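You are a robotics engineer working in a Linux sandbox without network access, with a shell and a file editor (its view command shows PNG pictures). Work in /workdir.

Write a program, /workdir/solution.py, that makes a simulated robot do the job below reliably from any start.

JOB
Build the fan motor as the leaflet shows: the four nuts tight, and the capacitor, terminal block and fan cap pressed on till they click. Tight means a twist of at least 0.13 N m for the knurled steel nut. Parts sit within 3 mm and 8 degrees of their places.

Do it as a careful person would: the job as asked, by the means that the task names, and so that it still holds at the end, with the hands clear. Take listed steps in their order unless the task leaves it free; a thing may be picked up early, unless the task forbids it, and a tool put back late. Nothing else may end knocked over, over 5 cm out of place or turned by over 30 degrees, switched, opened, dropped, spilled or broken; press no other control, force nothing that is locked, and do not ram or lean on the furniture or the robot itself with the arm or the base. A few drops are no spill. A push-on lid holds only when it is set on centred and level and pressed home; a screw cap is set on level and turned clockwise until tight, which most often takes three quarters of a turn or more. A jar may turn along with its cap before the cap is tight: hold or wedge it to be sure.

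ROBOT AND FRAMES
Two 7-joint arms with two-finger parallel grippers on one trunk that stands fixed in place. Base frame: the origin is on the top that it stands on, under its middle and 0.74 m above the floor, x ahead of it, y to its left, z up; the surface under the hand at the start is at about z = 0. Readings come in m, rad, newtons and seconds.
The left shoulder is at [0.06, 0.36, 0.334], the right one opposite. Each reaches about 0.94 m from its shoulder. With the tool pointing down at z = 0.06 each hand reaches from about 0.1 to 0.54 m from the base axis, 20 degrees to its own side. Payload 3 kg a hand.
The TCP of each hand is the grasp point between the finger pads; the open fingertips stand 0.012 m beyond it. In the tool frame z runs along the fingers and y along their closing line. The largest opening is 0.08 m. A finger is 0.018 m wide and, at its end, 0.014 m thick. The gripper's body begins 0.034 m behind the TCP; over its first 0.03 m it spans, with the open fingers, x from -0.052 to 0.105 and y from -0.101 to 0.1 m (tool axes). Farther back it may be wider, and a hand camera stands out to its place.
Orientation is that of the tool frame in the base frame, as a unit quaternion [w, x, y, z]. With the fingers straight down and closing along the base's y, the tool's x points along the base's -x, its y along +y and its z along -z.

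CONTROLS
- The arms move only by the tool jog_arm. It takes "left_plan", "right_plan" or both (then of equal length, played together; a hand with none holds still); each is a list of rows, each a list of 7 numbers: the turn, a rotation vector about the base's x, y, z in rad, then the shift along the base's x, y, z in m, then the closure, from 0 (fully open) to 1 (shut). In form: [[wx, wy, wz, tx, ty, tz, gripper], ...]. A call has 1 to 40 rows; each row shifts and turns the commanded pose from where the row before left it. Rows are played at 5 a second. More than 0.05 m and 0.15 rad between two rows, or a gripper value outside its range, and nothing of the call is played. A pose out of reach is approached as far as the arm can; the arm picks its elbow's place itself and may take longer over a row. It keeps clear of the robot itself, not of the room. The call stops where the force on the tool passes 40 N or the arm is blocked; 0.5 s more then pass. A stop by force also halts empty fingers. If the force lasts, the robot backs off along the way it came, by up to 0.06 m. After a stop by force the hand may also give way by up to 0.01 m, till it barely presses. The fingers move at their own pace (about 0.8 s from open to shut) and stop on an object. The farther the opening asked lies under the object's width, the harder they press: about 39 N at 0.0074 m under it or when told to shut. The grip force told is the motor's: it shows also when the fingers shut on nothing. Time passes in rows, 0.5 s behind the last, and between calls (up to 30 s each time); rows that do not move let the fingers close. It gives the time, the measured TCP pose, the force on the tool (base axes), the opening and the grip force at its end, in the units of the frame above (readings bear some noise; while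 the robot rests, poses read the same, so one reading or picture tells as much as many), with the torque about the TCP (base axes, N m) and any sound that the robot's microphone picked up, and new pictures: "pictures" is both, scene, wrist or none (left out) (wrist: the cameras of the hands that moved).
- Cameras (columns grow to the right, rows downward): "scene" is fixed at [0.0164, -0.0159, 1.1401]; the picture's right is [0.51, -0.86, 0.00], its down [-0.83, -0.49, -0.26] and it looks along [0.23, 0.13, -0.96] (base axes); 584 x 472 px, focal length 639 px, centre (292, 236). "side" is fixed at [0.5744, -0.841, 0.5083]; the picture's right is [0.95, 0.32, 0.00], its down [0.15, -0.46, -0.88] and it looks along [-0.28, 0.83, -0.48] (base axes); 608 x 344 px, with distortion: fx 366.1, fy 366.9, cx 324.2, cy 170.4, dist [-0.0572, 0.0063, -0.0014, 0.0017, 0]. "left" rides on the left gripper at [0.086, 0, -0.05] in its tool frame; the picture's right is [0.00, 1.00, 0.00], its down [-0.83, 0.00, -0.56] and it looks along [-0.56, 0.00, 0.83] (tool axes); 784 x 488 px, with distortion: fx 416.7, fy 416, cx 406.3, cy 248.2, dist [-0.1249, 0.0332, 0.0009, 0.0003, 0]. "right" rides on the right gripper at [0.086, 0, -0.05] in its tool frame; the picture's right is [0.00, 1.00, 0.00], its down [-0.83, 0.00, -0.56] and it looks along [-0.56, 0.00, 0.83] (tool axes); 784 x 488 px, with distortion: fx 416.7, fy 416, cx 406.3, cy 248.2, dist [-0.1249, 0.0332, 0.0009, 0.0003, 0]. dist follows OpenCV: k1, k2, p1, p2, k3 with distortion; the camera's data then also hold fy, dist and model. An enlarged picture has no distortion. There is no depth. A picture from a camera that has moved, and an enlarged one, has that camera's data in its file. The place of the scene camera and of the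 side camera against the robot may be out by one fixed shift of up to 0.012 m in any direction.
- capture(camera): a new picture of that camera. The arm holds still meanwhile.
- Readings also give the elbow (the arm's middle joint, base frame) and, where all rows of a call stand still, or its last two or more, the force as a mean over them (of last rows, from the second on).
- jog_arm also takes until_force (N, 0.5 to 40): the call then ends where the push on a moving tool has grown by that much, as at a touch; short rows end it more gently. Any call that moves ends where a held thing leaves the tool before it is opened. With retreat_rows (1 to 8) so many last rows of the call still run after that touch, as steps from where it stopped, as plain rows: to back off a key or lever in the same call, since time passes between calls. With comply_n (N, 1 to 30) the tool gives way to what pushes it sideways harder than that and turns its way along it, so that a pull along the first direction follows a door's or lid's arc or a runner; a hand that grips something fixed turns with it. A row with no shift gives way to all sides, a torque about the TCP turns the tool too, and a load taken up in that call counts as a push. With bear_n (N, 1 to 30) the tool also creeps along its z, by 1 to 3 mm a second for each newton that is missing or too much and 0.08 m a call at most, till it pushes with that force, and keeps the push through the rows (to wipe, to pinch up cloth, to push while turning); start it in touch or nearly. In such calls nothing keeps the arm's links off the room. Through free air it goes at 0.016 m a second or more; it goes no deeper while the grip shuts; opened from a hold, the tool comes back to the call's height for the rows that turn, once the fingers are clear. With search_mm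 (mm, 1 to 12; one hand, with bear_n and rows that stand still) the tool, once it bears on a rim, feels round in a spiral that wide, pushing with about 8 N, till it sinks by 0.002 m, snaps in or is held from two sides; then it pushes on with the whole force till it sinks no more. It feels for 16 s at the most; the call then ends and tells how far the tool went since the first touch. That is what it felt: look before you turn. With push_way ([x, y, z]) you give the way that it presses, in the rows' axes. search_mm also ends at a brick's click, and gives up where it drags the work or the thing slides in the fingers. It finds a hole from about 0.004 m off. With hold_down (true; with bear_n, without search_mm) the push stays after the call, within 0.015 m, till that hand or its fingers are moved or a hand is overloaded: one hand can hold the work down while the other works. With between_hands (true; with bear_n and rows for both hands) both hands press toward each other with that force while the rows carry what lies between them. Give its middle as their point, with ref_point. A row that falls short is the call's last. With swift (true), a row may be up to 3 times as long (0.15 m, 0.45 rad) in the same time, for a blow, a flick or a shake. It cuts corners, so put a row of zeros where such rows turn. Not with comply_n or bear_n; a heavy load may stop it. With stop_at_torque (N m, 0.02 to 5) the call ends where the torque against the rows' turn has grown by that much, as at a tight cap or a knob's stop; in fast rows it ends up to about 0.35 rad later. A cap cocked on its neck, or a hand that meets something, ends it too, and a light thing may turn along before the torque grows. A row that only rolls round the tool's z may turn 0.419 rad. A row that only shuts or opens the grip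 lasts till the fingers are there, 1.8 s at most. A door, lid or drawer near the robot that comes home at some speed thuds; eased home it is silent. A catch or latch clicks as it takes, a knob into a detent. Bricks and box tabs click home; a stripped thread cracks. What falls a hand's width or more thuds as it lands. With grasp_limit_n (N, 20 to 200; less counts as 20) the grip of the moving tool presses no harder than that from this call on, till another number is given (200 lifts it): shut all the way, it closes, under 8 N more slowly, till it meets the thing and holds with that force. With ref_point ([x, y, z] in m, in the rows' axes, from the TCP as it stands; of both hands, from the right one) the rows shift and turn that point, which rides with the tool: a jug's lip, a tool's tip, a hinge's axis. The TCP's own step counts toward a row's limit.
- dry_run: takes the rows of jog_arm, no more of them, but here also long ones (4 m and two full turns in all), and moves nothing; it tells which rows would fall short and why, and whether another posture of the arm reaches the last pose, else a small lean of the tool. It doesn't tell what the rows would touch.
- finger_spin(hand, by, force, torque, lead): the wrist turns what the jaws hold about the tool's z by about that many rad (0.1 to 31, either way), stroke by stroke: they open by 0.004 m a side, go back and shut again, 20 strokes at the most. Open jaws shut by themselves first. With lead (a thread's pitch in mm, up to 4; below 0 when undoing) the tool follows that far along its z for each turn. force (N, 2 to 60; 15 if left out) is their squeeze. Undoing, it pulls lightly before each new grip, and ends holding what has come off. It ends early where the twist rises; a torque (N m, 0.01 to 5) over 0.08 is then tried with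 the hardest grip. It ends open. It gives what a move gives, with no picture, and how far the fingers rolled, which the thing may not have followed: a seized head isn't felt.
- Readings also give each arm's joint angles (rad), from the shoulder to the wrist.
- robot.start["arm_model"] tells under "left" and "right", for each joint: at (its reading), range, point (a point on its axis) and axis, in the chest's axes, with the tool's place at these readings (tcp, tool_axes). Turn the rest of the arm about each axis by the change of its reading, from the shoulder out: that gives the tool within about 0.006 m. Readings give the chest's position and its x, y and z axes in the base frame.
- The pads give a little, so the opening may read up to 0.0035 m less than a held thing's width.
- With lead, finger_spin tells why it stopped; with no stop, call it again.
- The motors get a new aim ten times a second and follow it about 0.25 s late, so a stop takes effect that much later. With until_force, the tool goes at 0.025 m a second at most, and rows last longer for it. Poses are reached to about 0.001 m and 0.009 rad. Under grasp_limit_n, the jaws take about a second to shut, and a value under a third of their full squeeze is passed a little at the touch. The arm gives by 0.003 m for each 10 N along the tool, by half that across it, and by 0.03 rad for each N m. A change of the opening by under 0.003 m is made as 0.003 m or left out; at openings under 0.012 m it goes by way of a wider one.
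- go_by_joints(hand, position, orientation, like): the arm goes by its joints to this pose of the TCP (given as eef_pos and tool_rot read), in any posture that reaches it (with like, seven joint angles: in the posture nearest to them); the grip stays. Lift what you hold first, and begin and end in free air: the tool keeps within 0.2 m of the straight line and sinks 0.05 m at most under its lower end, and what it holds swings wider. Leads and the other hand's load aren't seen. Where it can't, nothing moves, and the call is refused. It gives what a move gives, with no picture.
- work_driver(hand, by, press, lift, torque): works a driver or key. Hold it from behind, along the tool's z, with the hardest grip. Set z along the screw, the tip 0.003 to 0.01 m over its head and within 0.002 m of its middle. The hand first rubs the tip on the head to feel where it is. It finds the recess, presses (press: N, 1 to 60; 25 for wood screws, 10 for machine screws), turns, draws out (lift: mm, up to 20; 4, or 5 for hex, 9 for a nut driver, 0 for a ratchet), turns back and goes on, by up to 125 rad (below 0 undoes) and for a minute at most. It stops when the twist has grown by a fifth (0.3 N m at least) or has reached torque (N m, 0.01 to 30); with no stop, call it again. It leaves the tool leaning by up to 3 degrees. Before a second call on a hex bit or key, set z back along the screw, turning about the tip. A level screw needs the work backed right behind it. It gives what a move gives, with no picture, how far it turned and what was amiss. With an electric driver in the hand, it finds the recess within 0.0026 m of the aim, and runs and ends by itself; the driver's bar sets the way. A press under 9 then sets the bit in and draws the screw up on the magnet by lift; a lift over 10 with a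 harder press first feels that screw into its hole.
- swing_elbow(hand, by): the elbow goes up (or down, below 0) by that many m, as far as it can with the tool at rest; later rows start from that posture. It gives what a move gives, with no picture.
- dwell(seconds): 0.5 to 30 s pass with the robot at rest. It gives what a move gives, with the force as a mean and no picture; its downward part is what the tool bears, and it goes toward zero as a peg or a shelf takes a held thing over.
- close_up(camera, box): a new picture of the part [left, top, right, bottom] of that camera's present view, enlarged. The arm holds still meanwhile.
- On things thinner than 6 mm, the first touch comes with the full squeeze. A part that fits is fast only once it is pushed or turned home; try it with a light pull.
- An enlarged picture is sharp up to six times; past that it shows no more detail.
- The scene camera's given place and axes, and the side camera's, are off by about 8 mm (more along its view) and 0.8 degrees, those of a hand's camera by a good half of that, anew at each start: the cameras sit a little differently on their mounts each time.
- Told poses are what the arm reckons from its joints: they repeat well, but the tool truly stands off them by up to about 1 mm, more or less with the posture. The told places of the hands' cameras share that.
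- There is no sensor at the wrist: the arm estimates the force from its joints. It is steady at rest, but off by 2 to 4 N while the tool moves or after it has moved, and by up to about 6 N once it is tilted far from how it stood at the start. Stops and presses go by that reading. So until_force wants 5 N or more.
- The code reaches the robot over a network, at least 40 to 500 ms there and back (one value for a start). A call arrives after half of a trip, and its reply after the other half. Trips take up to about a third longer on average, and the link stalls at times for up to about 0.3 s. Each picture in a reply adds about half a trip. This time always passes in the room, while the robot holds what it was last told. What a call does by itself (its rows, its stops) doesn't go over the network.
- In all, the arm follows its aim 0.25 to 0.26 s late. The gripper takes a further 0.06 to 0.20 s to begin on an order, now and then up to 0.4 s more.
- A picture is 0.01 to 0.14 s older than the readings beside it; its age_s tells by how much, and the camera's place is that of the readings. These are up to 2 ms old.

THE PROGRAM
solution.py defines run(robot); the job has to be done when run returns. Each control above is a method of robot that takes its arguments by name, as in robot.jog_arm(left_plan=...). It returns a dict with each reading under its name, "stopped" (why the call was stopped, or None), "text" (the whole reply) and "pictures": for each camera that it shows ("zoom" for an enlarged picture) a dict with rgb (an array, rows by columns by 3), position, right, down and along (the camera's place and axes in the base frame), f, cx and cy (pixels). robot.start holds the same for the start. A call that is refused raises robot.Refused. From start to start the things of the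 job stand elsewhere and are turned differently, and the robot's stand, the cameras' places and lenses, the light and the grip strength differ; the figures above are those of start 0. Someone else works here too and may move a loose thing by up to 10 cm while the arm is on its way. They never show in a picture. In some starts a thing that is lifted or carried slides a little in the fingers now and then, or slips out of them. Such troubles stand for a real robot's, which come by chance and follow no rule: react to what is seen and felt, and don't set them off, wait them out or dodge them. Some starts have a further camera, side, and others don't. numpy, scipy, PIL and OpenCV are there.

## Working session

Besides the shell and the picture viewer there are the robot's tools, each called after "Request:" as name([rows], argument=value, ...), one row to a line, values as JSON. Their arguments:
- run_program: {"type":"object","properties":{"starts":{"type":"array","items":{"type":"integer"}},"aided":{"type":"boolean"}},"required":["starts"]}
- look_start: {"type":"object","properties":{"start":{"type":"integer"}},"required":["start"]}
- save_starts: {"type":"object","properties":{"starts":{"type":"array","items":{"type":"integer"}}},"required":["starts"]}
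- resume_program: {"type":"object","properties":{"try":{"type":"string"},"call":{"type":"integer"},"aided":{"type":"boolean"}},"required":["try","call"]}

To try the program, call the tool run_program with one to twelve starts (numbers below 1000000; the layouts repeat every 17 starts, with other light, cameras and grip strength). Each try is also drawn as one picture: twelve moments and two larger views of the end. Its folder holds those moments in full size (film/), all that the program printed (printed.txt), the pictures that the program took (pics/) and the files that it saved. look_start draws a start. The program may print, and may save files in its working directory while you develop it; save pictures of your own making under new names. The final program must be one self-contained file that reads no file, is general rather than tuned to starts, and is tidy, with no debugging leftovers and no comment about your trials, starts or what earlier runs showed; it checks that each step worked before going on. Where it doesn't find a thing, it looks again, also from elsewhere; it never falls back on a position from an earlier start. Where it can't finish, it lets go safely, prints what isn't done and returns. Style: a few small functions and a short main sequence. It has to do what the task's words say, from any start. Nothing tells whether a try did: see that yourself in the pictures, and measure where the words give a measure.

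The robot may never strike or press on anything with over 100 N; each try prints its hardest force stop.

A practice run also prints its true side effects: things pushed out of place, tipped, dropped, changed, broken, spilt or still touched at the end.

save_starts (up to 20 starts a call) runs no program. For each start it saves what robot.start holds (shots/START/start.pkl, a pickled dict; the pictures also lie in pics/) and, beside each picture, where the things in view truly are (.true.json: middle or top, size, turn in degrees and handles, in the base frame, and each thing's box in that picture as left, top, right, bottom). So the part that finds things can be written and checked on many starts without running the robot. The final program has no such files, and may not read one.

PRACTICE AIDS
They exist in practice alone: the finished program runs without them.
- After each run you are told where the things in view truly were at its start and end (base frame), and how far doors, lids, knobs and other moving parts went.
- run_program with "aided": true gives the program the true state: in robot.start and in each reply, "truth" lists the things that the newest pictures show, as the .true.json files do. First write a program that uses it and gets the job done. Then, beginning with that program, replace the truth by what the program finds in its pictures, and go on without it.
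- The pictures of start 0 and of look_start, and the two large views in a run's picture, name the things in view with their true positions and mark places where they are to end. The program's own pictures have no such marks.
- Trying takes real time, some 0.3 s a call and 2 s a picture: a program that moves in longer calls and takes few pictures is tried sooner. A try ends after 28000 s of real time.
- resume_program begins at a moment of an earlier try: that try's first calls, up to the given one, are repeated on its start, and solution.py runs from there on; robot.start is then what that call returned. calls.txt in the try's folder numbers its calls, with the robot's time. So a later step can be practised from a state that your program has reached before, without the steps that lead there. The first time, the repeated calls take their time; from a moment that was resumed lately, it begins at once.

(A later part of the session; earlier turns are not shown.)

```bash
cd /workdir && cat src/d_see.py src/e_parts.py src/f_cell.py
```

```text
# ---------------------------------------------------------------- seeing

def ring(radius, z, at=(0, 0)):
    """Points along a level circle, each with its direction."""
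    a = spaced(0, 2 * np.pi, np.clip(1.5 / radius, 0.13, 0.4))[1:]
    return np.c_[at[0] + radius * np.cos(a), at[1] + radius * np.sin(a), z + 0 * a, -np.sin(a), np.cos(a), 0 * a]


def line(start, end):
    way = np.subtract(end, start)
    share = np.linspace(0.1, 0.9, int(np.clip(norm(way) / 1.5, 3, 14)))[:, None]
    return np.c_[start + share * way, 0 * share + way / norm(way)]


def polygon(corners):
    return np.vstack([line(a, b) for a, b in zip(corners, np.roll(corners, -1, axis=0))])


def rectangle(x, y, z):
    return polygon([(x[0], y[0], z), (x[1], y[0], z), (x[1], y[1], z), (x[0], y[1], z)])


def carried(matrix, edges):
    return np.c_[apply(matrix, edges[:, :3]), edges[:, 3:] @ matrix[:3, :3].T]


class Shape:
    """A thing's solids, its sharp edges, and the round solids whose outlines show."""

    def __init__(self, solids, edges, barrels=(), sweep=()):
        self.solids, self.edges, self.barrels = solids, np.vstack(edges), barrels
        self.cloud, self.hull = cloud_of([*solids, *sweep], 4), cloud_of([*solids, *sweep], 25)
        self.height = self.cloud[:, 2].max()
        self.middle = np.array([0, 0, self.height / 2])
        self.radius = norm(self.cloud - self.middle, axis=1).max()

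    def edges_from(self, eye):
        edges = [self.edges]
        for barrel in self.barrels:
            way = eye[:2] - barrel.at
            for side in (1, -1) * int(norm(way) > 1.5 * barrel.outer):
                a = np.arctan2(way[1], way[0]) + side * np.arccos(barrel.outer / norm(way))
                edges.append(line(*[(*barrel.at + barrel.outer * np.array([np.cos(a), np.sin(a)]), z) for z in barrel.z]))
        edges = np.vstack(edges)
        return edges[~hidden(self.solids, edges[:, :3], eye)]


def hidden(solids, points, eye):
    return np.any([solid.hides(points, eye) for solid in solids], axis=0)


class Picture:
    """An undistorted picture; screens are the (pose, solids) of what may stand in the way."""

    def __init__(self, data, arm, screens):
        self.rgb = cv2.GaussianBlur(data["rgb"].astype(np.float32), (0, 0), 0.7)
        self.focal, self.centre = data["f"], np.array([data["cx"], data["cy"]])
        self.size = np.array(self.rgb.shape[1::-1])
        self.told, self.arm, self.screens, self.fields = camera_pose(data), arm, screens, {}

    @property
    def camera(self):
        return self.told @ self.arm.mount_error

    def project(self, in_camera):
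        return in_camera[:, :2] / in_camera[:, 2:] * self.focal + self.centre

    def pixels(self, points):
        return self.project(apply(inv(self.camera), np.atleast_2d(points)))

    def shows(self, pixels, border=3):
        return ((pixels > border) & (pixels < self.size - 1 - border)).all(axis=-1)

    def faces(self, point, border=10):
        ahead = apply(inv(self.camera), point)[2] > 60
        return ahead and self.shows(self.pixels(point), border)[0]

    def place(self, pixel, z):
        """The point at height z that a pixel shows."""
        eye, way = self.camera[:3, 3], self.camera[:3, :3] @ [*(pixel - self.centre) / self.focal, 1]
        return eye + way * (z - eye[2]) / way[2]

    def unscreened(self, points, own_solids=None):
        eye = self.camera[:3, 3]
        free = np.ones(len(points), bool)
        for frame, solids in self.screens:
            if solids is not own_solids:
                free &= ~hidden(solids, apply(inv(frame), points), apply(inv(frame), eye))
        return free

    def clear_share(self, shape, frame):
        """The share of a shape that is in the picture and not behind other things."""
        points = apply(frame, shape.cloud[::3])
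        return np.mean(self.unscreened(points, shape.solids) & self.shows(self.pixels(points)))

    def outline(self, shape, frame):
        """The visible edge points of a shape, their pixels and the edges' normals there."""
        edges = shape.edges_from(apply(inv(frame), self.camera[:3, 3]))
        placed = carried(frame, edges)
        pixels = self.pixels(placed[:, :3])
        along = self.pixels(placed[:, :3] + 0.1 * placed[:, 3:]) - pixels
        normals = along[:, ::-1] * [1, -1] / (norm(along, axis=1, keepdims=True) + 1e-9)
        keep = self.unscreened(placed[:, :3], shape.solids)
        return edges[keep, :3], pixels[keep], normals[keep]

    def sample(self, pixels):
        pixels = pixels.astype(np.float32)
        return cv2.remap(self.rgb, pixels[..., 0], pixels[..., 1], cv2.INTER_CUBIC, borderMode=cv2.BORDER_REPLICATE)

    def field(self, shrink):
        """The edges of the shrunken picture as vectors of length up to 1 at twice their normals' angle."""
        if shrink not in self.fields:
            small = cv2.GaussianBlur(self.rgb, (0, 0), 0.6 * shrink)[::shrink, ::shrink]
            down, right = np.gradient(small, axis=(0, 1))
            xx, yy, xy = (right ** 2).sum(axis=2), (down ** 2).sum(axis=2), (right * down).sum(axis=2)
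            self.fields[shrink] = np.dstack([xx - yy, 2 * xy]) / (xx + yy + 25)[..., None]
        return self.fields[shrink]

    def match(self, shape, frame, reach):
        """How well a shape's outline fits when it is shifted across the view by up to reach, and where it fits best."""
        middle = apply(inv(self.camera) @ frame, shape.middle)
        _, pixels, normals = self.outline(shape, frame)
        if len(pixels) < 12 or middle[2] < 40:
            return 0.0, frame
        scale = self.focal / middle[2]
        shrink = int(max(1, round(scale * np.clip(shape.radius / 40, 0.3, 1.2))))
        pixels, span = np.round(pixels / shrink).astype(int), int(np.ceil(reach * scale / shrink))
        corner, field = pixels.min(axis=0), self.field(shrink)
        size = pixels.max(axis=0) - corner + 1
        if size.max() > 2 * max(field.shape):
            return 0.0, frame
        pattern = np.zeros((*size[::-1], 2), np.float32)
        np.add.at(pattern, tuple((pixels - corner).T[::-1]), np.c_[normals ** 2 @ [1, -1], 2 * normals.prod(axis=1)])
        window = cv2.warpAffine(field, np.c_[np.eye(2), span - corner], tuple(map(int, size + 2 * span)), flags=0)
        scores = cv2.GaussianBlur(cv2.matchTemplate(window, pattern, cv2.TM_CCORR), (0, 0), 0.5) / len(pixels)
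        step = (np.array(np.unravel_index(scores.argmax(), scores.shape)[::-1]) - span) * shrink / scale
        return float(scores.max()), shift(*self.camera[:3, :2] @ step) @ frame

    def nearest_edges(self, pixels, normals, reach):
        """For each pixel the best edge within reach along its normal, and how far to trust that."""
        offsets = spaced(-np.ceil(reach) - 1, np.ceil(reach) + 1, 0.5)
        across = pixels[:, None] + offsets[:, None] * normals[:, None]
        profile = sum(self.sample(across + k * (normals[:, ::-1] * [1, -1])[:, None]) for k in (-1.5, 0, 1.5)) / 3
        slope = norm(profile[:, 2:] - profile[:, :-2], axis=2)
        peaks = (slope[:, 1:-1] >= slope[:, 2:]) & (slope[:, 1:-1] > slope[:, :-2])
        merit = peaks * np.sqrt(slope[:, 1:-1]) * np.exp(-0.5 * (offsets[2:-2] / (0.6 * reach)) ** 2)
        best = merit.argmax(axis=1)
        before, peak, after = (slope[np.arange(len(best)), best + k] for k in range(3))
        offset = offsets[best + 2] + 0.25 * (before - after) / np.minimum(before - 2 * peak + after, -1e-6)
        trust = (merit.max(axis=1) > 0) * self.shows(pixels) * np.clip((peak - 2) / 8, 0, 1)
        return pixels + normals * np.where(trust > 0, offset, 0)[:, None], trust


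def fit(shape, frame, pictures, doubt, reaches=(8, 5, 3, 2, 2), mount_doubt=None):
    """The pose at which a shape's edges lie best on those in the pictures, and the share found in the last picture.

    doubt tells how far the given pose may be out along and about its own axes (mm, rad). With mount_doubt, the
    camera's mount is corrected too.
    """
    arm, middle = pictures[0].arm, shift(*shape.middle)
    scale, mount = np.r_[doubt, mount_doubt or ()], arm.mount_error

    def moved(x):
        x = x * scale
        if mount_doubt:
            arm.mount_error = mount @ pose(x[6:9], x[9:])
        return frame @ middle @ pose(x[:3], x[3:6]) @ inv(middle)

    def misses(x, matches):
        placed = moved(x)
        return np.concatenate([((picture.pixels(apply(placed, points)) - found) * normals).sum(axis=1)
                               for picture, points, normals, found, _ in matches])

    x = np.zeros(len(scale))
    for reach in reaches:
        placed = moved(x)
        outlines = [(picture, *picture.outline(shape, placed)) for picture in pictures]
        matches = [(picture, points, normals, *picture.nearest_edges(pixels, normals, reach))
                   for picture, points, pixels, normals in outlines if len(points)]
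        if not matches or matches[-1][0] is not pictures[-1]:
            return frame, 0.0
        trust = np.concatenate([match[-1] for match in matches])
        miss = misses(x, matches)
        rates = np.stack([misses(x + step, matches) - miss for step in np.eye(len(x)) * 1e-3], axis=1) / 1e-3
        step = np.zeros(len(x))
        for _ in range(5):
            weight = trust / (1 + ((miss + rates @ step) / (0.3 * reach)) ** 2) / reach ** 2
            step = -np.linalg.solve(rates.T * weight @ rates + np.eye(len(x)), rates.T @ (weight * miss) + x)
        x = x + step
    picture, _, _, found, trust = matches[-1]
    return moved(x), float(trust @ (abs(misses(x, matches[-1:])) < 1.5) / max(picture.shows(found).sum(), 30))


def locate(shape, frames, pictures, reach, doubt):
    """Searches the last picture round some likely poses of a shape, and fits the best of them to all pictures."""
    frame = max((pictures[-1].match(shape, frame, reach) for frame in frames), key=lambda found: found[0])[1]
    scale = pictures[-1].focal / norm(apply(frame, shape.middle) - pictures[-1].camera[:3, 3])
    return fit(shape, frame, pictures, doubt, np.maximum(scale * np.array([1.2, 0.8, 0.5, 0.3, 0.2, 0.1]), 2))


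# ---------------------------------------------------------------- the parts

def rings(*sizes, at=(0, 0)):
    return np.vstack([ring(radius, z, at) for radius, z in sizes])


def repeated(edges, count):
    return np.vstack([carried(spin(z=2 * np.pi * k / count), edges) for k in range(count)])


def base_shape():
    studs = [Tube((12, 79), 2.5, at=stud) for stud in STUDS]
    solids = [Box((-89.6, 89.6), (-51.7, 51.7), (0, 11)), Tube((12, 32), 32.7, 29.1, AXIS), Tube((12, 28), 29, 26, AXIS),
              Tube((12, 22), 14.6, 11.8, AXIS), Tube((12, 23.6), 15.9, 13.6, SOCKET),
              Box((48, 76), (-36, -20), (12, 14.8)), Box((53.3, 70.7), (-30.8, -25.2), (15, 22))]
    edges = [rectangle((-89.6, 89.6), (-51.7, 51.7), 10.9), rectangle((-58, -12), (-48.9, -39.9), 12.2),
             rectangle((48, 76), (-36, -20), 14.8), rectangle((53.3, 70.7), (-30.8, -25.2), 22),
             rings((15.9, 23.6), (13.6, 23.6), at=SOCKET),
             rings((14.55, 21.9), (11.85, 21.9), (5.05, 16.8), (32.7, 31.9), (29.1, 31.9), at=AXIS)]
    return Shape(solids + studs + [Tube((79, 82), 1.5, at=stud) for stud in STUDS], edges, studs)


def shield_shape():
    ends = [(48.08, 0), (0, 48.08), (-48.08, 0), (0, -48.08)]
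    solids = [Tube((0, 11), 15, 5.4), Tube((11, 17), 14.9, 11.6), Box((-42, 42), (-5, 5), (0, 5)),
              Box((-5, 5), (-42, 42), (0, 5))] + [Tube((0, 5), 7.3, 3.3, end) for end in ends]
    arm = [line((14, 7.5, 5), (42, 4.9, 5)), line((14, -7.5, 5), (42, -4.9, 5)), rings((7.3, 4.9), (3.4, 4.9), at=ends[0])]
    return Shape(solids, [repeated(np.vstack(arm), 4), rings((14.8, 17), (11.8, 17), (5.4, 9.7))])


def fan_shape():
    corners = [(10.6, -4.8, 3.3), (38.2, -16.6, 3.3), (44.3, -11.9, 3.3), (45.8, 0, 6.8), (44.3, 11.9, 10.3),
               (38.2, 16.6, 10.3), (10.6, 4.8, 10.3)]
    blade = np.vstack([line(a, b) for a, b in zip(corners, corners[1:])])
    hub = Tube((0, 16), 11, 3.1)
    return Shape([hub], [repeated(blade, 5), rings((10.9, 15.9), (3.1, 16), (10.9, 0.1), (3.1, 0))], [hub],
                 sweep=[Tube((3, 11), 45, 11)])


def block_shape():
    x, y = (-13.2, 13.2), (-7.4, 7.4)
    edges = [rectangle(x, y, z) for z in (0, 9, 19.8)] + [line((a, b, 0), (a, b, 20)) for a in x for b in y]
    edges += [ring(2.4, 20, (a, 0)) for a in (-8, 0, 8)] + [rectangle((-9.2, 9.2), (-3.3, 3.3), 0)]
    return Shape([Box(x, y, (0, 19.9))], edges)


def leaflet_shape():
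    rows = [line((x, y, 0), (x, y + 100, 0)) for x in (0, 94) for y in (-200, -100, 0, 100)]
    columns = [line((x, y, 0), (x + 87, y, 0)) for x in (7, 94) for y in (-210, -40, 121, 210)]
    return Shape([Box((0, 300), (-210, 210), (-4, 0))], rows + columns + 2 * [rectangle((12, 79), (-180, -61), 0)])


def turned_shape(barrels, sizes, others=()):
    return Shape([*barrels, *others], [rings(*sizes)], barrels)


AXIS, SOCKET, HEADER = (-35, 0), (62, 24), (62, -28)
STUDS = [(AXIS[0] + x, y) for x, y in ((-34, -34), (34, 34), (-34, 34), (34, -34))]
LEAFLET = leaflet_shape()
STAND = turned_shape([], [(18.3, 24), (15.7, 24), (4.3, 9)], [Tube((0, 25), 18.3, 15.7), Tube((0, 6), 25)])
BEARING = turned_shape([Tube((0, 7), 11, 4.3)], [(r, z) for r in (4.7, 6.2, 9.4, 10.55) for z in (0, 7)])
STATOR = turned_shape([Tube((10, 36.4), 28.9, 15.9)],
                      [(28.8, 36.15), (15.9, 36.3), (28.8, 10.3), (15.1, 10.9), (25.4, 40.2), (17.1, 40.8)],
                      [Tube((0, 10), 24, 18.5), Tube((36.5, 46), 24, 18.5)])
ROTOR = turned_shape([Tube((14.2, 38.7), 14.7), Tube((42, 78.9), 3.9), Tube((78.9, 102), 3), Tube((0, 11), 3.9)],
                     [(13.45, 41.85), (14.7, 38.6), (14.65, 14.1), (3.87, 78.7), (2.1, 103), (13.4, 11)],
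                     [Tube((11, 41.75), 13.4), Tube((102, 103), 2)])
SLEEVE = turned_shape([Tube((0.6, 55.4), 6, 2.8)], [(6, 55.4), (2.7, 55.1), (6, 0.5), (2.7, 0.9)],
                      [Tube((0, 56), 5, 3.8)])
NUT = turned_shape([Tube((4.3, 12.6), 9, 3)], [(8.5, 12.9), (2.85, 12.5), (9, 4.3), (6.3, 0), (2.85, 0.3)],
                   [Tube((0, 13), 6, 3.2)])
CAP = turned_shape([Tube((0, 12), 8)], [(8, 11.9), (6, 13.9), (8.1, 0.4), (3.1, 0)], [Tube((12, 14), 6)])
CAPACITOR = turned_shape([Tube((1, 45), 12.5)], [(12.55, 25.6), (12.55, 35.6), (12.5, 0.6), (11.9, 45.7), (10.6, 48.7)],
                         [Tube((0, 49), 11)])
UPRIGHT, LYING, INVERTED = np.eye(4), spin(y=np.pi / 2), spin(y=np.pi)


@dataclass(eq=False)
class Kind:
    shape: Shape
    tips: tuple                # the ways it can rest, the usual one first
    grip: float = 0            # height of the tool point when it is held upright
    count: int = 1
    symmetry: int = 0          # how often it looks the same in a turn; 0 if it is round
    facings: tuple = tuple(yaws(24))   # the ways the hand may face on it
    tint: tuple = (0, 0)       # the shares of it that look red and green


ANY_WAY = (UPRIGHT, LYING, INVERTED)
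# In the order in which they are looked for: the hardest to mistake first.
KINDS = {
    "base": Kind(base_shape(), (UPRIGHT,), symmetry=1),
    "fan": Kind(fan_shape(), (UPRIGHT, INVERTED), 23, symmetry=5),
    "shield": Kind(shield_shape(), (UPRIGHT, INVERTED), 19, symmetry=4, facings=yaws(4, np.pi / 4)),
    "bearing": Kind(BEARING, (UPRIGHT, LYING), 15.5, count=2, tint=(0.35, 0)),
    "stator": Kind(STATOR, (UPRIGHT, LYING), 38, tint=(0.25, 0)),
    "sleeve": Kind(SLEEVE, (UPRIGHT, LYING), 56, count=4),
    "stand": Kind(STAND, (UPRIGHT,)),
    "cap": Kind(CAP, ANY_WAY, 18, tint=(0.9, 0)),
    "block": Kind(block_shape(), (LYING @ spin(z=np.pi / 2), *ANY_WAY), 22, symmetry=2, facings=yaws(2), tint=(0, 0.9)),
    "nut": Kind(NUT, ANY_WAY, 17.5, count=4),
    "capacitor": Kind(CAPACITOR, (LYING, UPRIGHT, INVERTED), 46),
    "rotor": Kind(ROTOR, (UPRIGHT, LYING), 75),
}

# ---------------------------------------------------------------- the work place

class Part:
    def __init__(self, name, frame):
        self.name, self.kind, self.shape, self.frame = name, KINDS[name], KINDS[name].shape, frame
        self.built = name == "base"
        self.in_hand, self.upward, self.attempts = None, UP, 0

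    @property
    def middle(self):
        return apply(self.frame, self.shape.middle)

    @property
    def cloud(self):
        return apply(self.frame, self.shape.cloud)

    def face(self, direction):
        """Of the part's own directions in which it has a face or its round side, the nearest one."""
        if abs(direction[2]) > 0.7:
            return np.sign(direction[2]) * UP
        across = direction * [1, 1, 0]
        if self.name == "block":
            across *= abs(across) == abs(across).max()
        return across / norm(across)

    def stand(self, upward):
        """Takes it that one of the part's own directions points straight up."""
        self.frame = about(self.middle, swing(self.frame[:3, :3] @ upward, UP)) @ self.frame


def unfold(robot):
    """Brings both hands in front of their shoulders, clear of the shelf."""
    plans = {}
    for side, shoulder in SHOULDER.items():
        step = np.array([350, shoulder[1], 250]) / 1000 - robot.start[f"{side}_eef_pos"]
        plans[f"{side}_plan"] = [[0, 0, 0, *map(float, step / 14), 0]] * 14 + [[0] * 7] * 3
    return robot.jog_arm(**plans, pictures="wrist")


class Cell:
    """The robot and what is known about the things round it."""

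    def __init__(self, robot):
        self.robot, self.room, self.unseen = robot, room_cloud(), Box((0, 650), (-650, 700), (110, 110)).cloud(15)
        self.parts, self.lost, self.mistaken, self.flat, self.done = [], [], [], [], []
        reply = unfold(robot)
        self.arms, self.at_work = [Arm(self, side, reply) for side in SHOULDER], None

    def named(self, name):
        return [part for part in self.parts if part.name == name]

    @property
    def base(self):
        return self.named("base")[0]

    def standing(self, but=None):
        return [part for part in self.parts if part is not but and part.in_hand is None]

    def obstacles(self, but=None):
        return np.vstack([self.room, self.unseen] + [part.cloud for part in self.standing(but)])

    def call_on(self, arm):
        """Gives the table to one arm."""
        if self.at_work is not arm:
            arm.other.rest()
            self.at_work = arm

    def arms_for(self, place):
        return sorted(self.arms, key=lambda arm: abs(norm((place - SHOULDER[arm.side])[:2]) - 430))

    def lose(self, part):
        self.lost.append(part)
        if not part.built:
            self.parts.remove(part)

    def move_base(self, frame):
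        change = frame @ inv(self.base.frame)
        for part in self.parts:
            if part.built:
                part.frame = change @ part.frame


def look(arm, centre, radius):
    """An enlarged picture of what lies within a radius of a point."""
    lens, cell = arm.lens, arm.cell
    seen = apply(inv(arm.tool @ arm.told_mount @ arm.mount_error), centre)
    corners = seen + [[-1.6 * radius, -radius, 0], [1.6 * radius, radius, 0]]
    corners[:, :2] = np.clip(corners[:, :2] / seen[2], -1.2, 1.2) * seen[2]
    matrix = np.array([[lens["f"], 0, lens["cx"]], [0, lens["fy"], lens["cy"]], [0, 0, 1]])
    pixels = cv2.projectPoints(corners, np.zeros(3), np.zeros(3), matrix, np.array(lens["dist"]))[0].reshape(2, 2)
    size = np.array(lens["rgb"].shape[1::-1])
    half = np.clip((pixels[1] - pixels[0]) / 2, size / 12, size / 2)
    middle = np.clip(pixels.mean(axis=0), half, size - half)
    data = cell.robot.close_up(camera=arm.side, box=[int(v) for v in (*middle - half, *middle + half)])["pictures"]["zoom"]
    arm.tool = camera_pose(data) @ inv(arm.told_mount)
    screens = [(arm.tool, fingers(arm.gap))] + [(part.frame, part.shape.solids) for part in cell.standing()
                                                if norm(part.middle - centre) < radius + 120]
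    if arm.load:
        screens.append((arm.tool @ arm.load.in_hand, arm.load.shape.solids))
    return Picture(data, arm, screens)


def view_pose(arm, centre, yaw, pitch, distance):
    turned = spin(z=yaw) @ spin(y=pitch) @ DOWN
    return shift(*centre - apply(turned @ arm.told_mount, [0, 0, distance])) @ turned


def view(arm, centre, radius=500, distance=350, yaw=0.0, pitch=0.6, aside=0.0):
    """A list of one picture of a point from about the given side, or an empty one if the arm cannot get there."""
    bearing, mirror = np.arctan2(*(centre - SHOULDER[arm.side])[1::-1]), SENSE[arm.side][0]
    changes = itertools.product((0, -0.4, 0.4), (0, 0.15, -0.15, 0.3, -0.3), (0, 30, -30), (0, -50, 50, -100, 100))
    try:
        arm.cell.call_on(arm)
        arm.reach([(2 * abs(turn) + 3 * abs(tip) + abs(back) / 60 + abs(step) / 40,
                    [view_pose(arm, centre, bearing + mirror * (yaw + turn), pitch + tip, distance + back)
                     @ shift(y=mirror * (aside + step))]) for turn, tip, back, step in changes])
    except Trouble:
        return []
    return [look(arm, centre, radius)]


def rough_mount(arm, pictures, back):
    """Shifts the camera and the base till they agree, the camera being set back so far: (score, mount error, base)."""
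    arm.mount_error, frame, shape = shift(z=-back), arm.cell.base.frame, arm.cell.base.shape
    for reach in (25, 15, 8):
        scores, frames = zip(*[picture.match(shape, frame, reach) for picture in pictures])
        steps = [(found - frame)[:3, 3] for found in frames]
        askew = np.mean([step @ picture.camera[:3, :3] for step, picture in zip(steps, pictures)], axis=0)
        arm.mount_error = arm.mount_error @ shift(*-askew)
        steps = [step - picture.camera[:3, :3] @ askew for step, picture in zip(steps, pictures)]
        frame = shift(*np.mean(steps, axis=0)[:2]) @ frame
    return sum(scores), arm.mount_error, level(frame, 0)


def calibrate(arm):
    """Finds how the camera sits on the hand from several views of the base."""
    base, pictures = arm.cell.base, []
    for yaw, pitch, aside in ((0, 0.6, 100), (0, 0.6, -100), (-0.9, 0, 0), (1.1, 0, 0), (3.0, 0, 0)):
        pictures += view(arm, base.middle - 15 * UP, 80, 250, yaw, pitch, aside)
    trials = [rough_mount(arm, pictures, back) for back in range(-24, 25, 6) if len(pictures) >= 3]
    for _, arm.mount_error, frame in sorted(trials, key=lambda trial: -trial[0])[:3]:
        frame, _ = fit(base.shape, frame, pictures, (3, 3, 1, 0.003, 0.003, 0.02), (16, 12, 8, 5, 3, 2, 2),
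                       (4, 4, 6, 0.012, 0.012, 0.012))
        if min(fit(base.shape, frame, [picture], (0.1,) * 3 + (0.001,) * 3, (2,))[1] for picture in pictures) > 0.55:
            arm.cell.move_base(frame)
            arm.calibrated = True
            return
    arm.mount_error = np.eye(4)
```

```bash
cd /workdir && cat src/g_find.py; cat tmp/dev.py; cat mk.sh; cat tmp/g.py; cat tmp/f.py
```

```text
# ---------------------------------------------------------------- finding the parts

# The side from which the camera looks, and the places that the left arm shows it; mirrored for the right arm.
TOURS = [(0, [(430, 60), (430, 400), (200, 440), (190, 110)]), (0.9, [(520, 380), (330, 500), (90, 500), (130, 60), (340, 0)]),
         (-0.9, [(430, 60), (480, 450), (250, 330), (150, 160)])]


def seeds(picture):
    """(strength, pixel) of the places at which edges run in many directions, as they do on small things."""
    field = picture.field(2) * norm(picture.field(2), axis=2, keepdims=True)
    mix = cv2.GaussianBlur(norm(field, axis=2), (0, 0), 3) - norm(cv2.GaussianBlur(field, (0, 0), 3), axis=2)
    peaks = (mix == cv2.dilate(mix, np.ones((11, 11)))) & (mix > 0.25)
    return zip(mix[peaks], 2.0 * np.argwhere(peaks)[:, ::-1])


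def unexplained(cell, pictures):
    """(picture, pixel) of the seeds on the table that no known thing accounts for, the strongest first."""
    known, found = cKDTree(np.vstack([cell.room] + [part.cloud for part in cell.standing()])), []
    for picture in pictures:
        for strength, pixel in seeds(picture):
            ray = np.linspace(picture.place(pixel, 3), picture.place(pixel, 200), 70)
            if (picture.shows(pixel, 12) and -40 < ray[0, 0] < 700 and abs(ray[0, 1]) < 720
                    and picture.unscreened(ray[0] + ring(2, 0)[:, :3]).all()
                    and known.query(ray, distance_upper_bound=6)[0].min() > 6):
                found.append((strength, picture, pixel))
    return [seed[1:] for seed in sorted(found, key=lambda seed: -seed[0])]


def tint(picture, pixels):
    red, green, blue = picture.sample(pixels[None])[0].T
    return np.array([np.mean(0.72 * red > np.maximum(green, blue)), np.mean(0.8 * green > np.maximum(red, blue))])


def likeness(picture, kind, frame):
    """How much the picture looks like a part in a pose, in outline and colour."""
    score = picture.match(kind.shape, frame, 1)[0] * min(picture.clear_share(kind.shape, frame) / 0.6, 1)
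    colours = tint(picture, picture.pixels(apply(frame, kind.shape.cloud[::3])))
    return score - 0.5 * max(norm(colours - kind.tint) - 0.15, 0)


def rests(kind, tips, anchor):
    """Poses in which a part may rest on the table or on a mat, with its anchor over the origin."""
    frames = []
    for tip in tips:
        symmetry = kind.symmetry if abs(tip[2, 2]) > 0.5 else 1
        count = int(1.1 * kind.shape.radius + 20)
        frames += [turn @ tip @ shift(*-anchor) for turn in yaws(count)[:count // symmetry + 1 if symmetry else 1]]
    return [shift(z=3 - apply(frame, kind.shape.hull)[:, 2].min()) @ frame for frame in frames]


def cross_check(picture, pictures, kind, frame):
    """Fits a pose seen in one picture to all that show the place, and tells how well the best two bear it out."""
    middle = apply(frame, kind.shape.middle)
    views = [other for other in pictures if other is not picture and other.arm.calibrated and other.faces(middle)
             and other.unscreened(middle[None]).all()] + [picture]
    frame, _ = fit(kind.shape, frame, views, (4, 4, 4, 0.06, 0.06, 0.06), (5, 3, 2, 2))
    scores = sorted(likeness(other, kind, frame) for other in views)
    lowest = apply(frame, kind.shape.hull)[:, 2].min()
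    return np.mean(([scores[0] - 0.2] + scores)[-2:]) - max(-4 - lowest, lowest - 17, 0) / 30, frame


def distinct(found, shape):
    """Of (score, pose) finds the best one at each place, the best first."""
    kept = []
    for score, frame in sorted(found, key=lambda find: -find[0]):
        if all(norm(apply(frame - other, shape.middle)) > 14 for _, other in kept):
            kept.append((score, frame))
    return kept


def candidates(cell, name, pictures, tips, wanted):
    """(score, pose) of what look like parts of a kind that are not known yet, the likeliest first."""
    kind, found = KINDS[name], []
    tried = [place for mistaken, place in cell.mistaken if mistaken == name]
    anchor = np.array([*AXIS, 20.0]) if name == "base" else kind.shape.middle
    frames, reach = rests(kind, tips, anchor), np.clip(0.8 * kind.shape.radius, 10, 26)
    for picture, pixel in unexplained(cell, pictures):
        place = picture.place(pixel, apply(frames[0], anchor)[2])
        colours = tint(picture, pixel + ring(5, 0)[:, :2])
        if any(norm(place - other) < 10 for other in tried) or (np.subtract(kind.tint, colours) > 0.75).any():
            continue
        tried.append(place)
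        starts = [shift(*picture.place(pixel, apply(frame, anchor)[2])[:2]) @ frame for frame in frames]
        (score, frame), start = max(((picture.match(kind.shape, start, reach), start) for start in starts),
                                    key=lambda trial: trial[0][0])
        seen = apply(frame, anchor)
        for raised in (0, 10) if score > 0.27 else ():
            place = picture.place(picture.pixels(seen)[0], apply(start, anchor)[2] + raised)
            found = distinct(found + [cross_check(picture, pictures, kind, shift(*place - seen) @ frame)], kind.shape)
        if sum(score > (0.55 if kind.shape.radius > 55 else 0.75) for score, _ in found) >= wanted:
            break
    return [find for find in found if find[0] > 0.35]


def variants(part):
    """A part's pose, and the same tipped, turned and, where it lies, end for end."""
    turns = [spin(*tilt * np.array([np.cos(a), np.sin(a)])) for tilt in (0.2, 0.45) for a in np.arange(8) * np.pi / 4]
    turns += [spin(z=yaw) for yaw in (0, 0.1, -0.1, 0.2, -0.2)]
    if abs(part.frame[2, 2]) < 0.7:
        turns += [spin(z=np.pi) @ turn for turn in turns]
    return [about(part.middle, turn) @ part.frame for turn in turns]


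def recognise(part, picture):
    """Finds a part in an enlarged picture of its place, and tells whether it is there."""
    frame, _ = locate(part.shape, variants(part), [picture], 12, (3, 3, 3, 0.06, 0.06, 0.08))
    if likeness(picture, part.kind, frame) < 0.35:
        return False
    part.frame = frame
    return True


def confirmed(cell, part):
    """Whether a closer look bears a doubtful find out."""
    for arm in cell.arms_for(part.middle):
        for picture in view(arm, part.middle, part.shape.radius + 15, 270, pitch=0.15):
            if recognise(part, picture):
                return True
            cell.mistaken.append((part.name, part.middle))
            return False
    return False


def missing(cell):
    return [name for name, kind in KINDS.items() if len(cell.named(name)) < kind.count]


def add_parts(cell, names, pictures):
    """Adds the parts that the pictures show: first those that rest in the usual way, then any."""
    for usual, name in itertools.product((True, False), names):
        kind = KINDS[name]
        wanted, tips = kind.count - len(cell.named(name)), kind.tips[:1] if usual else kind.tips[1:]
        for score, frame in candidates(cell, name, pictures, tips, wanted)[:wanted + 1] if wanted and tips else ():
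            part = Part(name, frame)
            if name in missing(cell) and (score > 0.62 or part.built or confirmed(cell, part)):
                cell.parts.append(part)
                for picture in pictures:
                    picture.screens.append((part.frame, kind.shape.solids))


def find_leaflet(pictures):
    frames = [shift(x, y, 6) @ spin(z=yaw) @ spin(y=np.radians(-60))
              for x in range(450, 551, 25) for y in range(-150, 151, 25) for yaw in (-0.03, 0, 0.03)]
    score, frame = max((picture.match(LEAFLET, frame, 16) for picture in pictures for frame in frames
                        if picture.faces(frame[:3, 3], 100)), key=lambda trial: trial[0], default=(0, None))
    return frame if score > 0.45 else None


def flat_spots(pictures):
    """Places in front of the robot round which some picture shows no edge at all."""
    disc = np.vstack([ring(radius, 0)[:, :3] for radius in range(2, 40, 3)])
    spots = []
    for place in itertools.product(range(130, 461, 15), range(-330, 331, 15), [3]):
        for picture in pictures:
            pixels = picture.pixels(disc + place) if picture.faces(place, 50) else None
            if pixels is not None and picture.shows(pixels).all():
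                columns, rows = (pixels / 2).astype(int).T
                if norm(picture.field(2)[rows, columns], axis=1).max() < 0.7:
                    spots.append(place)
                    break
    return np.reshape(spots, (-1, 3))


def tour(cell, yaw, places):
    """Pictures of the whole table."""
    return [picture for arm in sorted(cell.arms, key=lambda arm: arm is not cell.at_work) for x, y in places
            for picture in view(arm, np.array([x, -SENSE[arm.side][0] * y, 0.0]), yaw=yaw)]


def calibrate_on_base(cell, pictures):
    """Finds the base and calibrates both cameras on it; forgets the base again if that fails."""
    add_parts(cell, ["base"], pictures)
    for arm in sorted(cell.arms, key=lambda arm: arm is not cell.at_work):
        if cell.parts and not arm.calibrated:
            calibrate(arm)
            if not arm.calibrated:
                cell.parts.clear()


def survey(cell):
    """Tours the table till the leaflet, the base and all parts are found."""
    pictures = []
    for yaw, places in TOURS:
        latest = tour(cell, yaw, places)
        pictures += latest
        if not cell.parts:
            cell.room = room_cloud(find_leaflet(pictures))
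            calibrate_on_base(cell, latest)
        if cell.parts:
            add_parts(cell, missing(cell), pictures)
        if set(missing(cell)) <= {"stand"}:
            cell.flat, cell.unseen = flat_spots(pictures), np.zeros((0, 3))
            return
    raise Trouble(f"not found: {', '.join(missing(cell))}")


def find_base_again(cell, picture):
    base = cell.base
    frames = [about(apply(base.frame, (*AXIS, 0)), spin(z=yaw)) @ level(base.frame, 0) for yaw in spaced(-0.8, 0.8, 0.04)]
    frame, _ = locate(base.shape, frames, [picture], 120, (5, 5, 0.5, 0.003, 0.003, 0.03))
    if picture.match(base.shape, frame, 1)[0] < 0.4:
        return False
    middle = apply(frame, base.shape.middle)
    cell.move_base(shift(*picture.place(picture.pixels(middle)[0], base.middle[2]) - middle) @ frame)
    return True


def find_again(cell, part):
    """Looks for a thing that has gone from its place: first round that place, then all over the table."""
    place, pictures = part.middle * [1, 1, 0], []
    arms = [cell.at_work] if cell.at_work.load else cell.arms_for(place)
    nearby = (view(arm, place, yaw=yaw) for arm in arms for yaw in (0, 0.9, -0.9))
    for latest in itertools.chain(nearby, (tour(cell, *way) for way in TOURS if not cell.at_work.load)):
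        pictures += latest
        if part.built:
            if any(find_base_again(cell, picture) for picture in latest):
                return
        elif latest:
            add_parts(cell, [part.name], pictures)
            if part.name not in missing(cell):
                return
    raise Trouble(f"the {part.name} was not found again")


# ================================================================ dev layer
import pickle,time,sys,traceback
np.set_printoptions(precision=2,suppress=True,linewidth=200)
def vec(M): return np.r_[M[:3,3],turn_of(M)*1000]
SPY=[]; LOG=[]; SUMMARY=[]; OVERLAYS=True
def log(*a):
    if not LOG: LOG.append(open('log.txt','w'))
    print(f'[{SPY[0].n} {SPY[0].time:.0f}s cpu{time.process_time():.0f}]' if SPY else '',*[round(float(x),2) if isinstance(x,(float,np.floating)) else x for x in a],file=LOG[0],flush=True)
class Spy:
    def __init__(s,robot): s.robot=robot; s.start=robot.start; s.Refused=robot.Refused; s.n=0; s.time=0; s.last={}; SPY[:]=[s]
    def __getattr__(s,name):
        def call(**k):
            s.n+=1
            try: r=getattr(s.robot,name)(**k)
            except s.Refused as e: log('   > REFUSED',name,str(e)[:200]); raise
            s.time=r.get('time_s',s.time)
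            if name!='close_up':
                s.last=r; opts={a:b for a,b in k.items() if a in('until_force','bear_n','search_mm','by','force','torque')}
                for l in r['text'].split('\n'):
                    if l and not l.startswith(('time_s','left_','right_','chest','stops so','left joints allow','right joints allow','pictures','head','hardest')): log('   >',name,opts or '',l[:330].split('the force on the tool changed')[0])
            return r
        return call
def overlay(p,items,name=''):
    if not OVERLAYS: return
    im=np.ascontiguousarray(p.rgb.clip(0,255).astype(np.uint8))
    for shape,frame in items:
        for u in p.outline(shape,frame)[1]:
            if abs(u).max()<5000: cv2.circle(im,tuple((u*16).astype(int)),16,(255,255,0),-1,cv2.LINE_AA,4)
    cv2.imwrite(f'o{SPY[0].n:03d}{name}.jpg',im[...,::-1],[1,80])
def name_of(shape): return next((n for n,k in KINDS.items() if k.shape is shape),'?')
def after(name,hook=None,before=None):
    f=globals()[name]
    def g(*a,**k):
        token=before(*a,**k) if before else None
        r=f(*a,**k)
        if hook: hook(r,token,*a,**k)
        return r
    globals()[name]=g
def force(arm): return np.array(SPY[0].last.get(arm.side+'_wrist_force',[0,0,0]))
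def h_locate(r,t,shape,frames,pictures,reach,doubt):
    p=pictures[-1]; n=name_of(shape); who=sys._getframe(2).f_code.co_name; near=nearest(frames,r[0]) if len(frames)<2 else None
    log('  see',who,n,'fit',r[1],'like',likeness(p,KINDS[n],r[0]),'clear',p.clear_share(shape,r[0]),vec(r[0]),*(['d',(apply(r[0]-near,shape.middle))] if near is not None else []))
    overlay(p,[(shape,r[0])],'_'+n)
after('locate',h_locate)
def h_load(r,t,arm): log('  held',arm.load.name,'gap',arm.gap,vec(inv(DOWN)@t),'change',vec(arm.load.in_hand@inv(t)))
after('check_load',h_load,lambda arm:arm.load.in_hand.copy())
after('close_on',lambda r,t,arm,part: log('  gripped',part.name,arm.gap,'want',width_at(part,part.in_hand),'N',SPY[0].last.get(arm.side+'_grasp_force'),force(arm)))
after('pick',before=lambda arm,part,path: log('PICK',arm.side,part.name,part.middle,'top',path[0][:3,3],'tool',vec(path[2]),arm.joints))
after('set_down',lambda r,t,arm: log('  set down',t.middle,t.frame[2,:3]),lambda arm:(log('SET',arm.side),arm.load)[1])
after('install',before=lambda arm,step: log('INSTALL',arm.side,step.name,step.place))
after('lower',lambda r,t,arm,step,tool: log('  lowered',(arm.tool-tool)[:3,3],force(arm),arm.joints,repr(arm.heard)))
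after('let_go',lambda r,t,arm,step,play=4: log('  let go',arm.gap,force(arm),repr(arm.heard)))
for s_ in STEPS:
    if s_.finish.__name__=='let_go': s_.finish=let_go
after('calibrate',lambda r,t,arm: log('CAL',arm.side,arm.calibrated,vec(arm.mount_error),vec(arm.cell.base.frame)))
after('candidates',lambda r,t,cell,name,*a: log('  cand',name,*[f'{s:.2f}@{apply(f,KINDS[name].shape.middle).round()}' for s,f in r[:6]]))
after('find_again',before=lambda cell,part: log('FIND',part.name,part.middle))
after('find_leaflet',lambda r,t,p: log('leaflet',None if r is None else vec(r)))
after('mend',before=lambda arm,part,h:(log('MEND',part.name,h),SUMMARY.append(f'{SPY[0].n}: mend {part.name} {h:.1f}')))
after('view',lambda r,t,arm,centre,*a,**k: r or log('  no view',arm.side,centre))
_fit=fit
def proud(arm,part,_proud=proud):
    global fit
    seen=[]
    def fit(*a): r=_fit(*a); seen.append((r[1],r[0],a[2][0])); return r
    try: h=_proud(arm,part)
    finally: fit=_fit
    s,f,p=max(seen,key=lambda x:x[0]); log('  proud',part.name,h,'fit',s,'like',likeness(p,part.kind,f),'clear',p.clear_share(part.shape,f),vec(inv(part.frame)@f)); overlay(p,[(part.shape,f)],'_built_'+part.name)
    return h
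def _trouble(self,*a):
    Exception.__init__(self,*a); log('TROUBLE',*a,'in',*[f.name for f in traceback.extract_stack()[-6:-1] if f.name!='g'])
    if not isinstance(self,OutOfReach): SUMMARY.append(f'{SPY[0].n}: {str(a[0])[:60]}')
Trouble.__init__=_trouble
def _cmd(self,control,_c=Arm.command,**k):
    r=_c(self,control,**k)
    if 'bear_n' in k or control=='finger_spin' or ('until_force' in k and r['stopped']): log('     at',self.tool[:3,3],force(self),r.get(self.side+'_moment'),'gap',self.gap)
    return r
Arm.command=_cmd
def save_state(cell,step):
    st=dict(parts=[(p.name,p.frame,p.built) for p in cell.parts],room=cell.room.astype(np.float32),flat=cell.flat,done=len(cell.done),at_work=cell.at_work.side,
            arms={a.side:(a.told_mount,a.mount_error,a.parked) for a in cell.arms})
    if cell.done: st['room']=None
    pickle.dump(st,open(f'state{SPY[0].n:03d}_{len(cell.done)}{step.name}.pkl','wb')); log('STEP',len(cell.done),step.name)
after('build',before=save_state)
RESUME=None
def resumed(robot):
    import glob,os
    global unfold
    st=pickle.load(open(RESUME,'rb')); SPY[0].n=int(RESUME.split('state')[-1][:3])
    def unfold(r): return r.jog_arm(left_plan=[[0]*7],right_plan=[[0]*7],pictures='wrist')
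    cell=_Cell(robot); cell.room=pickle.load(open(glob.glob(os.path.dirname(RESUME)+'/state*_0bearing.pkl')[0],'rb'))['room'].astype(float)
    cell.flat,cell.unseen,cell.done=st['flat'],np.zeros((0,3)),STEPS[:st['done']]
    for k,f,b in st['parts']: p=Part(k,f); p.built=b; cell.parts.append(p)
    for a in cell.arms:
        a.told_mount,a.mount_error,a.parked=st['arms'][a.side]; a.calibrated=True
        if a.side==st['at_work']: cell.at_work=a
    return cell
_run,_Cell=run,Cell
def run(robot):
    global Cell,survey,build
    if RESUME:
        Cell=resumed; survey=lambda cell:None; b=build; build=lambda cell,step: step in cell.done or b(cell,step)
    try: _run(Spy(robot))
    except Exception: log(traceback.format_exc()); print(traceback.format_exc()[-700:])
    print('calls',SPY[0].n,'cpu',round(time.process_time()),'|','; '.join(SUMMARY)[:900])
#!/bin/bash
# dev build: sources + dev helpers + given experiment
cd /workdir; cat src/*.py tmp/dev.py "$@" > solution.py; python3 -m py_compile solution.py
import sys,os; sys.path.insert(0,'/workdir/tmp')
from off import *
from fake import Fake
from collections import Counter
S=load(['src/'+f for f in sorted(os.listdir('src'))])
def make(st):
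    r=Fake(S,st); F=pickle.load(open(f'tmp/found{st}.pkl','rb')); cell=S.Cell(r); cell.room=F['room']
    cell.parts=[S.Part(n,f) for n,f in F['parts']]; cell.flat=np.array(F['flat']); cell.unseen=np.zeros((0,3))
    for p in cell.parts:
        if p.frame[2,2]>.99: p.stand(S.UP)
    for a in cell.arms: cell.at_work=None; a.rest()
    return r,cell
def why(arm,path,tree):
    first=S.postures(arm.side,path[0],0.02); first=first[S.limit_margin(first)>0.09]
    if not len(first): return 'noIK'
    first=first[np.argsort(arm.strain(first))[:48:2]]; c=arm.clearance(first,tree,True)
    if not (c>10).any(): return 'topclear'
    j=first[c>10]
    for tool in [path[0]]+[t for a,b in zip(path,path[1:]) for t in S.between(a,b,40,.3)]:
        j,ok=S.follow(arm.side,j,tool); lim=S.limit_margin(j)>.03; cl=arm.clearance(j,tree,False)>8
        if not (ok&lim).any(): return 'follow'
        if not (ok&lim&cl).any(): return 'lowclear'
        j=j[ok&lim&cl]
    return 'ok'
if __name__=='__main__':
  for st in map(int,sys.argv[1:]):
    r,cell=make(st); tree=S.cKDTree(cell.obstacles())
    for p in cell.parts:
        if p.name in('base','stand'): continue
        ch={a.side:S.pick_choices(a,p) for a in cell.arms}
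        pl={a.side:a.plans(ch[a.side],tree)[:1] for a in cell.arms}
        best=min([x[0][0] for x in pl.values() if x],default=99)
        if best>6: print(st,p.name,p.middle.round(),'%.1f'%best,*[(a.side,len(ch[a.side]),dict(Counter(why(a,c[1],tree) for c in ch[a.side]))) for a in cell.arms],flush=True)
import sys,os; sys.path.insert(0,'/workdir/tmp')
from off import *
from fake import Fake
import lay,time
os.chdir('/workdir')
for st in map(int,sys.argv[1:]):
    S=load(['src/'+f for f in sorted(os.listdir('src'))]+['tmp/dev.py'])
    r=Fake(S,st); F=pickle.load(open(f'tmp/found{st}.pkl','rb')); os.makedirs(f'/tmp/fake{st}',exist_ok=True); S.LOG.append(open(f'/tmp/fake{st}/log.txt','w'))
    S.OVERLAYS=False; S.locate=lambda shape,frames,*a: (frames[0],1.0); S.recognise=lambda *a: True; S.proud=lambda *a: 0; S.pickle=types.SimpleNamespace(dump=lambda *a:0); S.open=lambda *a:None
    def survey(cell):
        r.cell=cell; cell.room=S.room_cloud()
        S.tour(cell,*S.TOURS[0]); cell.room=F['room']
        cell.parts=[S.Part(n,f) for n,f in F['parts']]; cell.flat=np.array(F['flat']); cell.unseen=np.zeros((0,3))
        for p in cell.parts:
            if p.frame[2,2]>.99: p.stand(S.UP)
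    S.survey=survey
    def close_on(arm,part,f=S.close_on): r.width=S.width_at(part,S.inv(arm.tool)@part.frame)/1000; f(arm,part)
    S.close_on=close_on
    t=time.time(); print(st,end=' '); S.run(r); print('   hops',r.hops,'%.0fs'%(time.time()-t),flush=True)
```

```bash
cd /workdir && cat tmp/fake.py
```

```text
"""kinematics-only stand-in for the robot"""
import pickle,numpy as np,sys
sys.path.insert(0,'/workdir/tmp'); import lay
class Fake:
    class Refused(Exception): pass
    def __init__(s,S,start):
        s.S=S; s.start=pickle.load(open(f'/workdir/shots/{start}/start.pkl','rb')); s.r=dict(s.start); s.r['text']=''
        s.start['truth']=[t for v in lay.layout(start).values() for t in v.values()]
        s.start['truth'].sort(key=lambda t:t['name']!='motor base')
        s.q={h:np.array(s.start[h+'_joint angles']) for h in ('left','right')}; s.n=0; s.hops=0
    def tool(s,h):
        p,R=s.S.link_frames(h,s.q[h])[-1]; T=np.eye(4); T[:3,:3]=R[0]; T[:3,3]=p[0]; return T
    def out(s):
        r=dict(s.r); s.n+=1
        for h in s.q:
            T=s.tool(h); r[h+'_eef_pos']=T[:3,3]/1000; r[h+'_tool_rot']=np.roll(s.S.Rotation.from_matrix(T[:3,:3]).as_quat(),1); r[h+'_joint angles']=s.q[h]
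            C=T@s.S.MOUNT; r['pictures']=dict(r['pictures']); r['pictures'][h]=dict(s.start['pictures'][h],position=C[:3,3]/1000,right=C[:3,0],down=C[:3,1],along=C[:3,2])
        return r
    def jog_arm(s,**k):
        for h in s.q:
            T=s.tool(h)
            for row in k.get(h+'_plan',[]):
                T=T.copy(); T[:3,:3]=s.S.Rotation.from_rotvec(row[:3]).as_matrix()@T[:3,:3]; T[:3,3]+=np.array(row[3:6])*1000
                s.q[h]=s.S.follow(h,s.q[h][None],T)[0][0]; s.r[h+'_finger_gap']=0.08*(1-row[6]) or s.width
        return dict(s.out(),heard='snap' if 'bear_n' in k else '')
    def finger_spin(s,by,**k): return {**s.out(),'fingers rolled':by}
    def go_by_joints(s,hand,position,orientation,like):
        s.q[hand]=np.array(like); s.hops+=1; return s.out()
    def close_up(s,camera,box):
        r=s.out(); r['pictures']={'zoom':r['pictures'][camera]}; return r

LEAF={}
def leaflet(start):
    T=lay.layout(start); sl=np.array(list(T['distance sleeve'])); return sl
```

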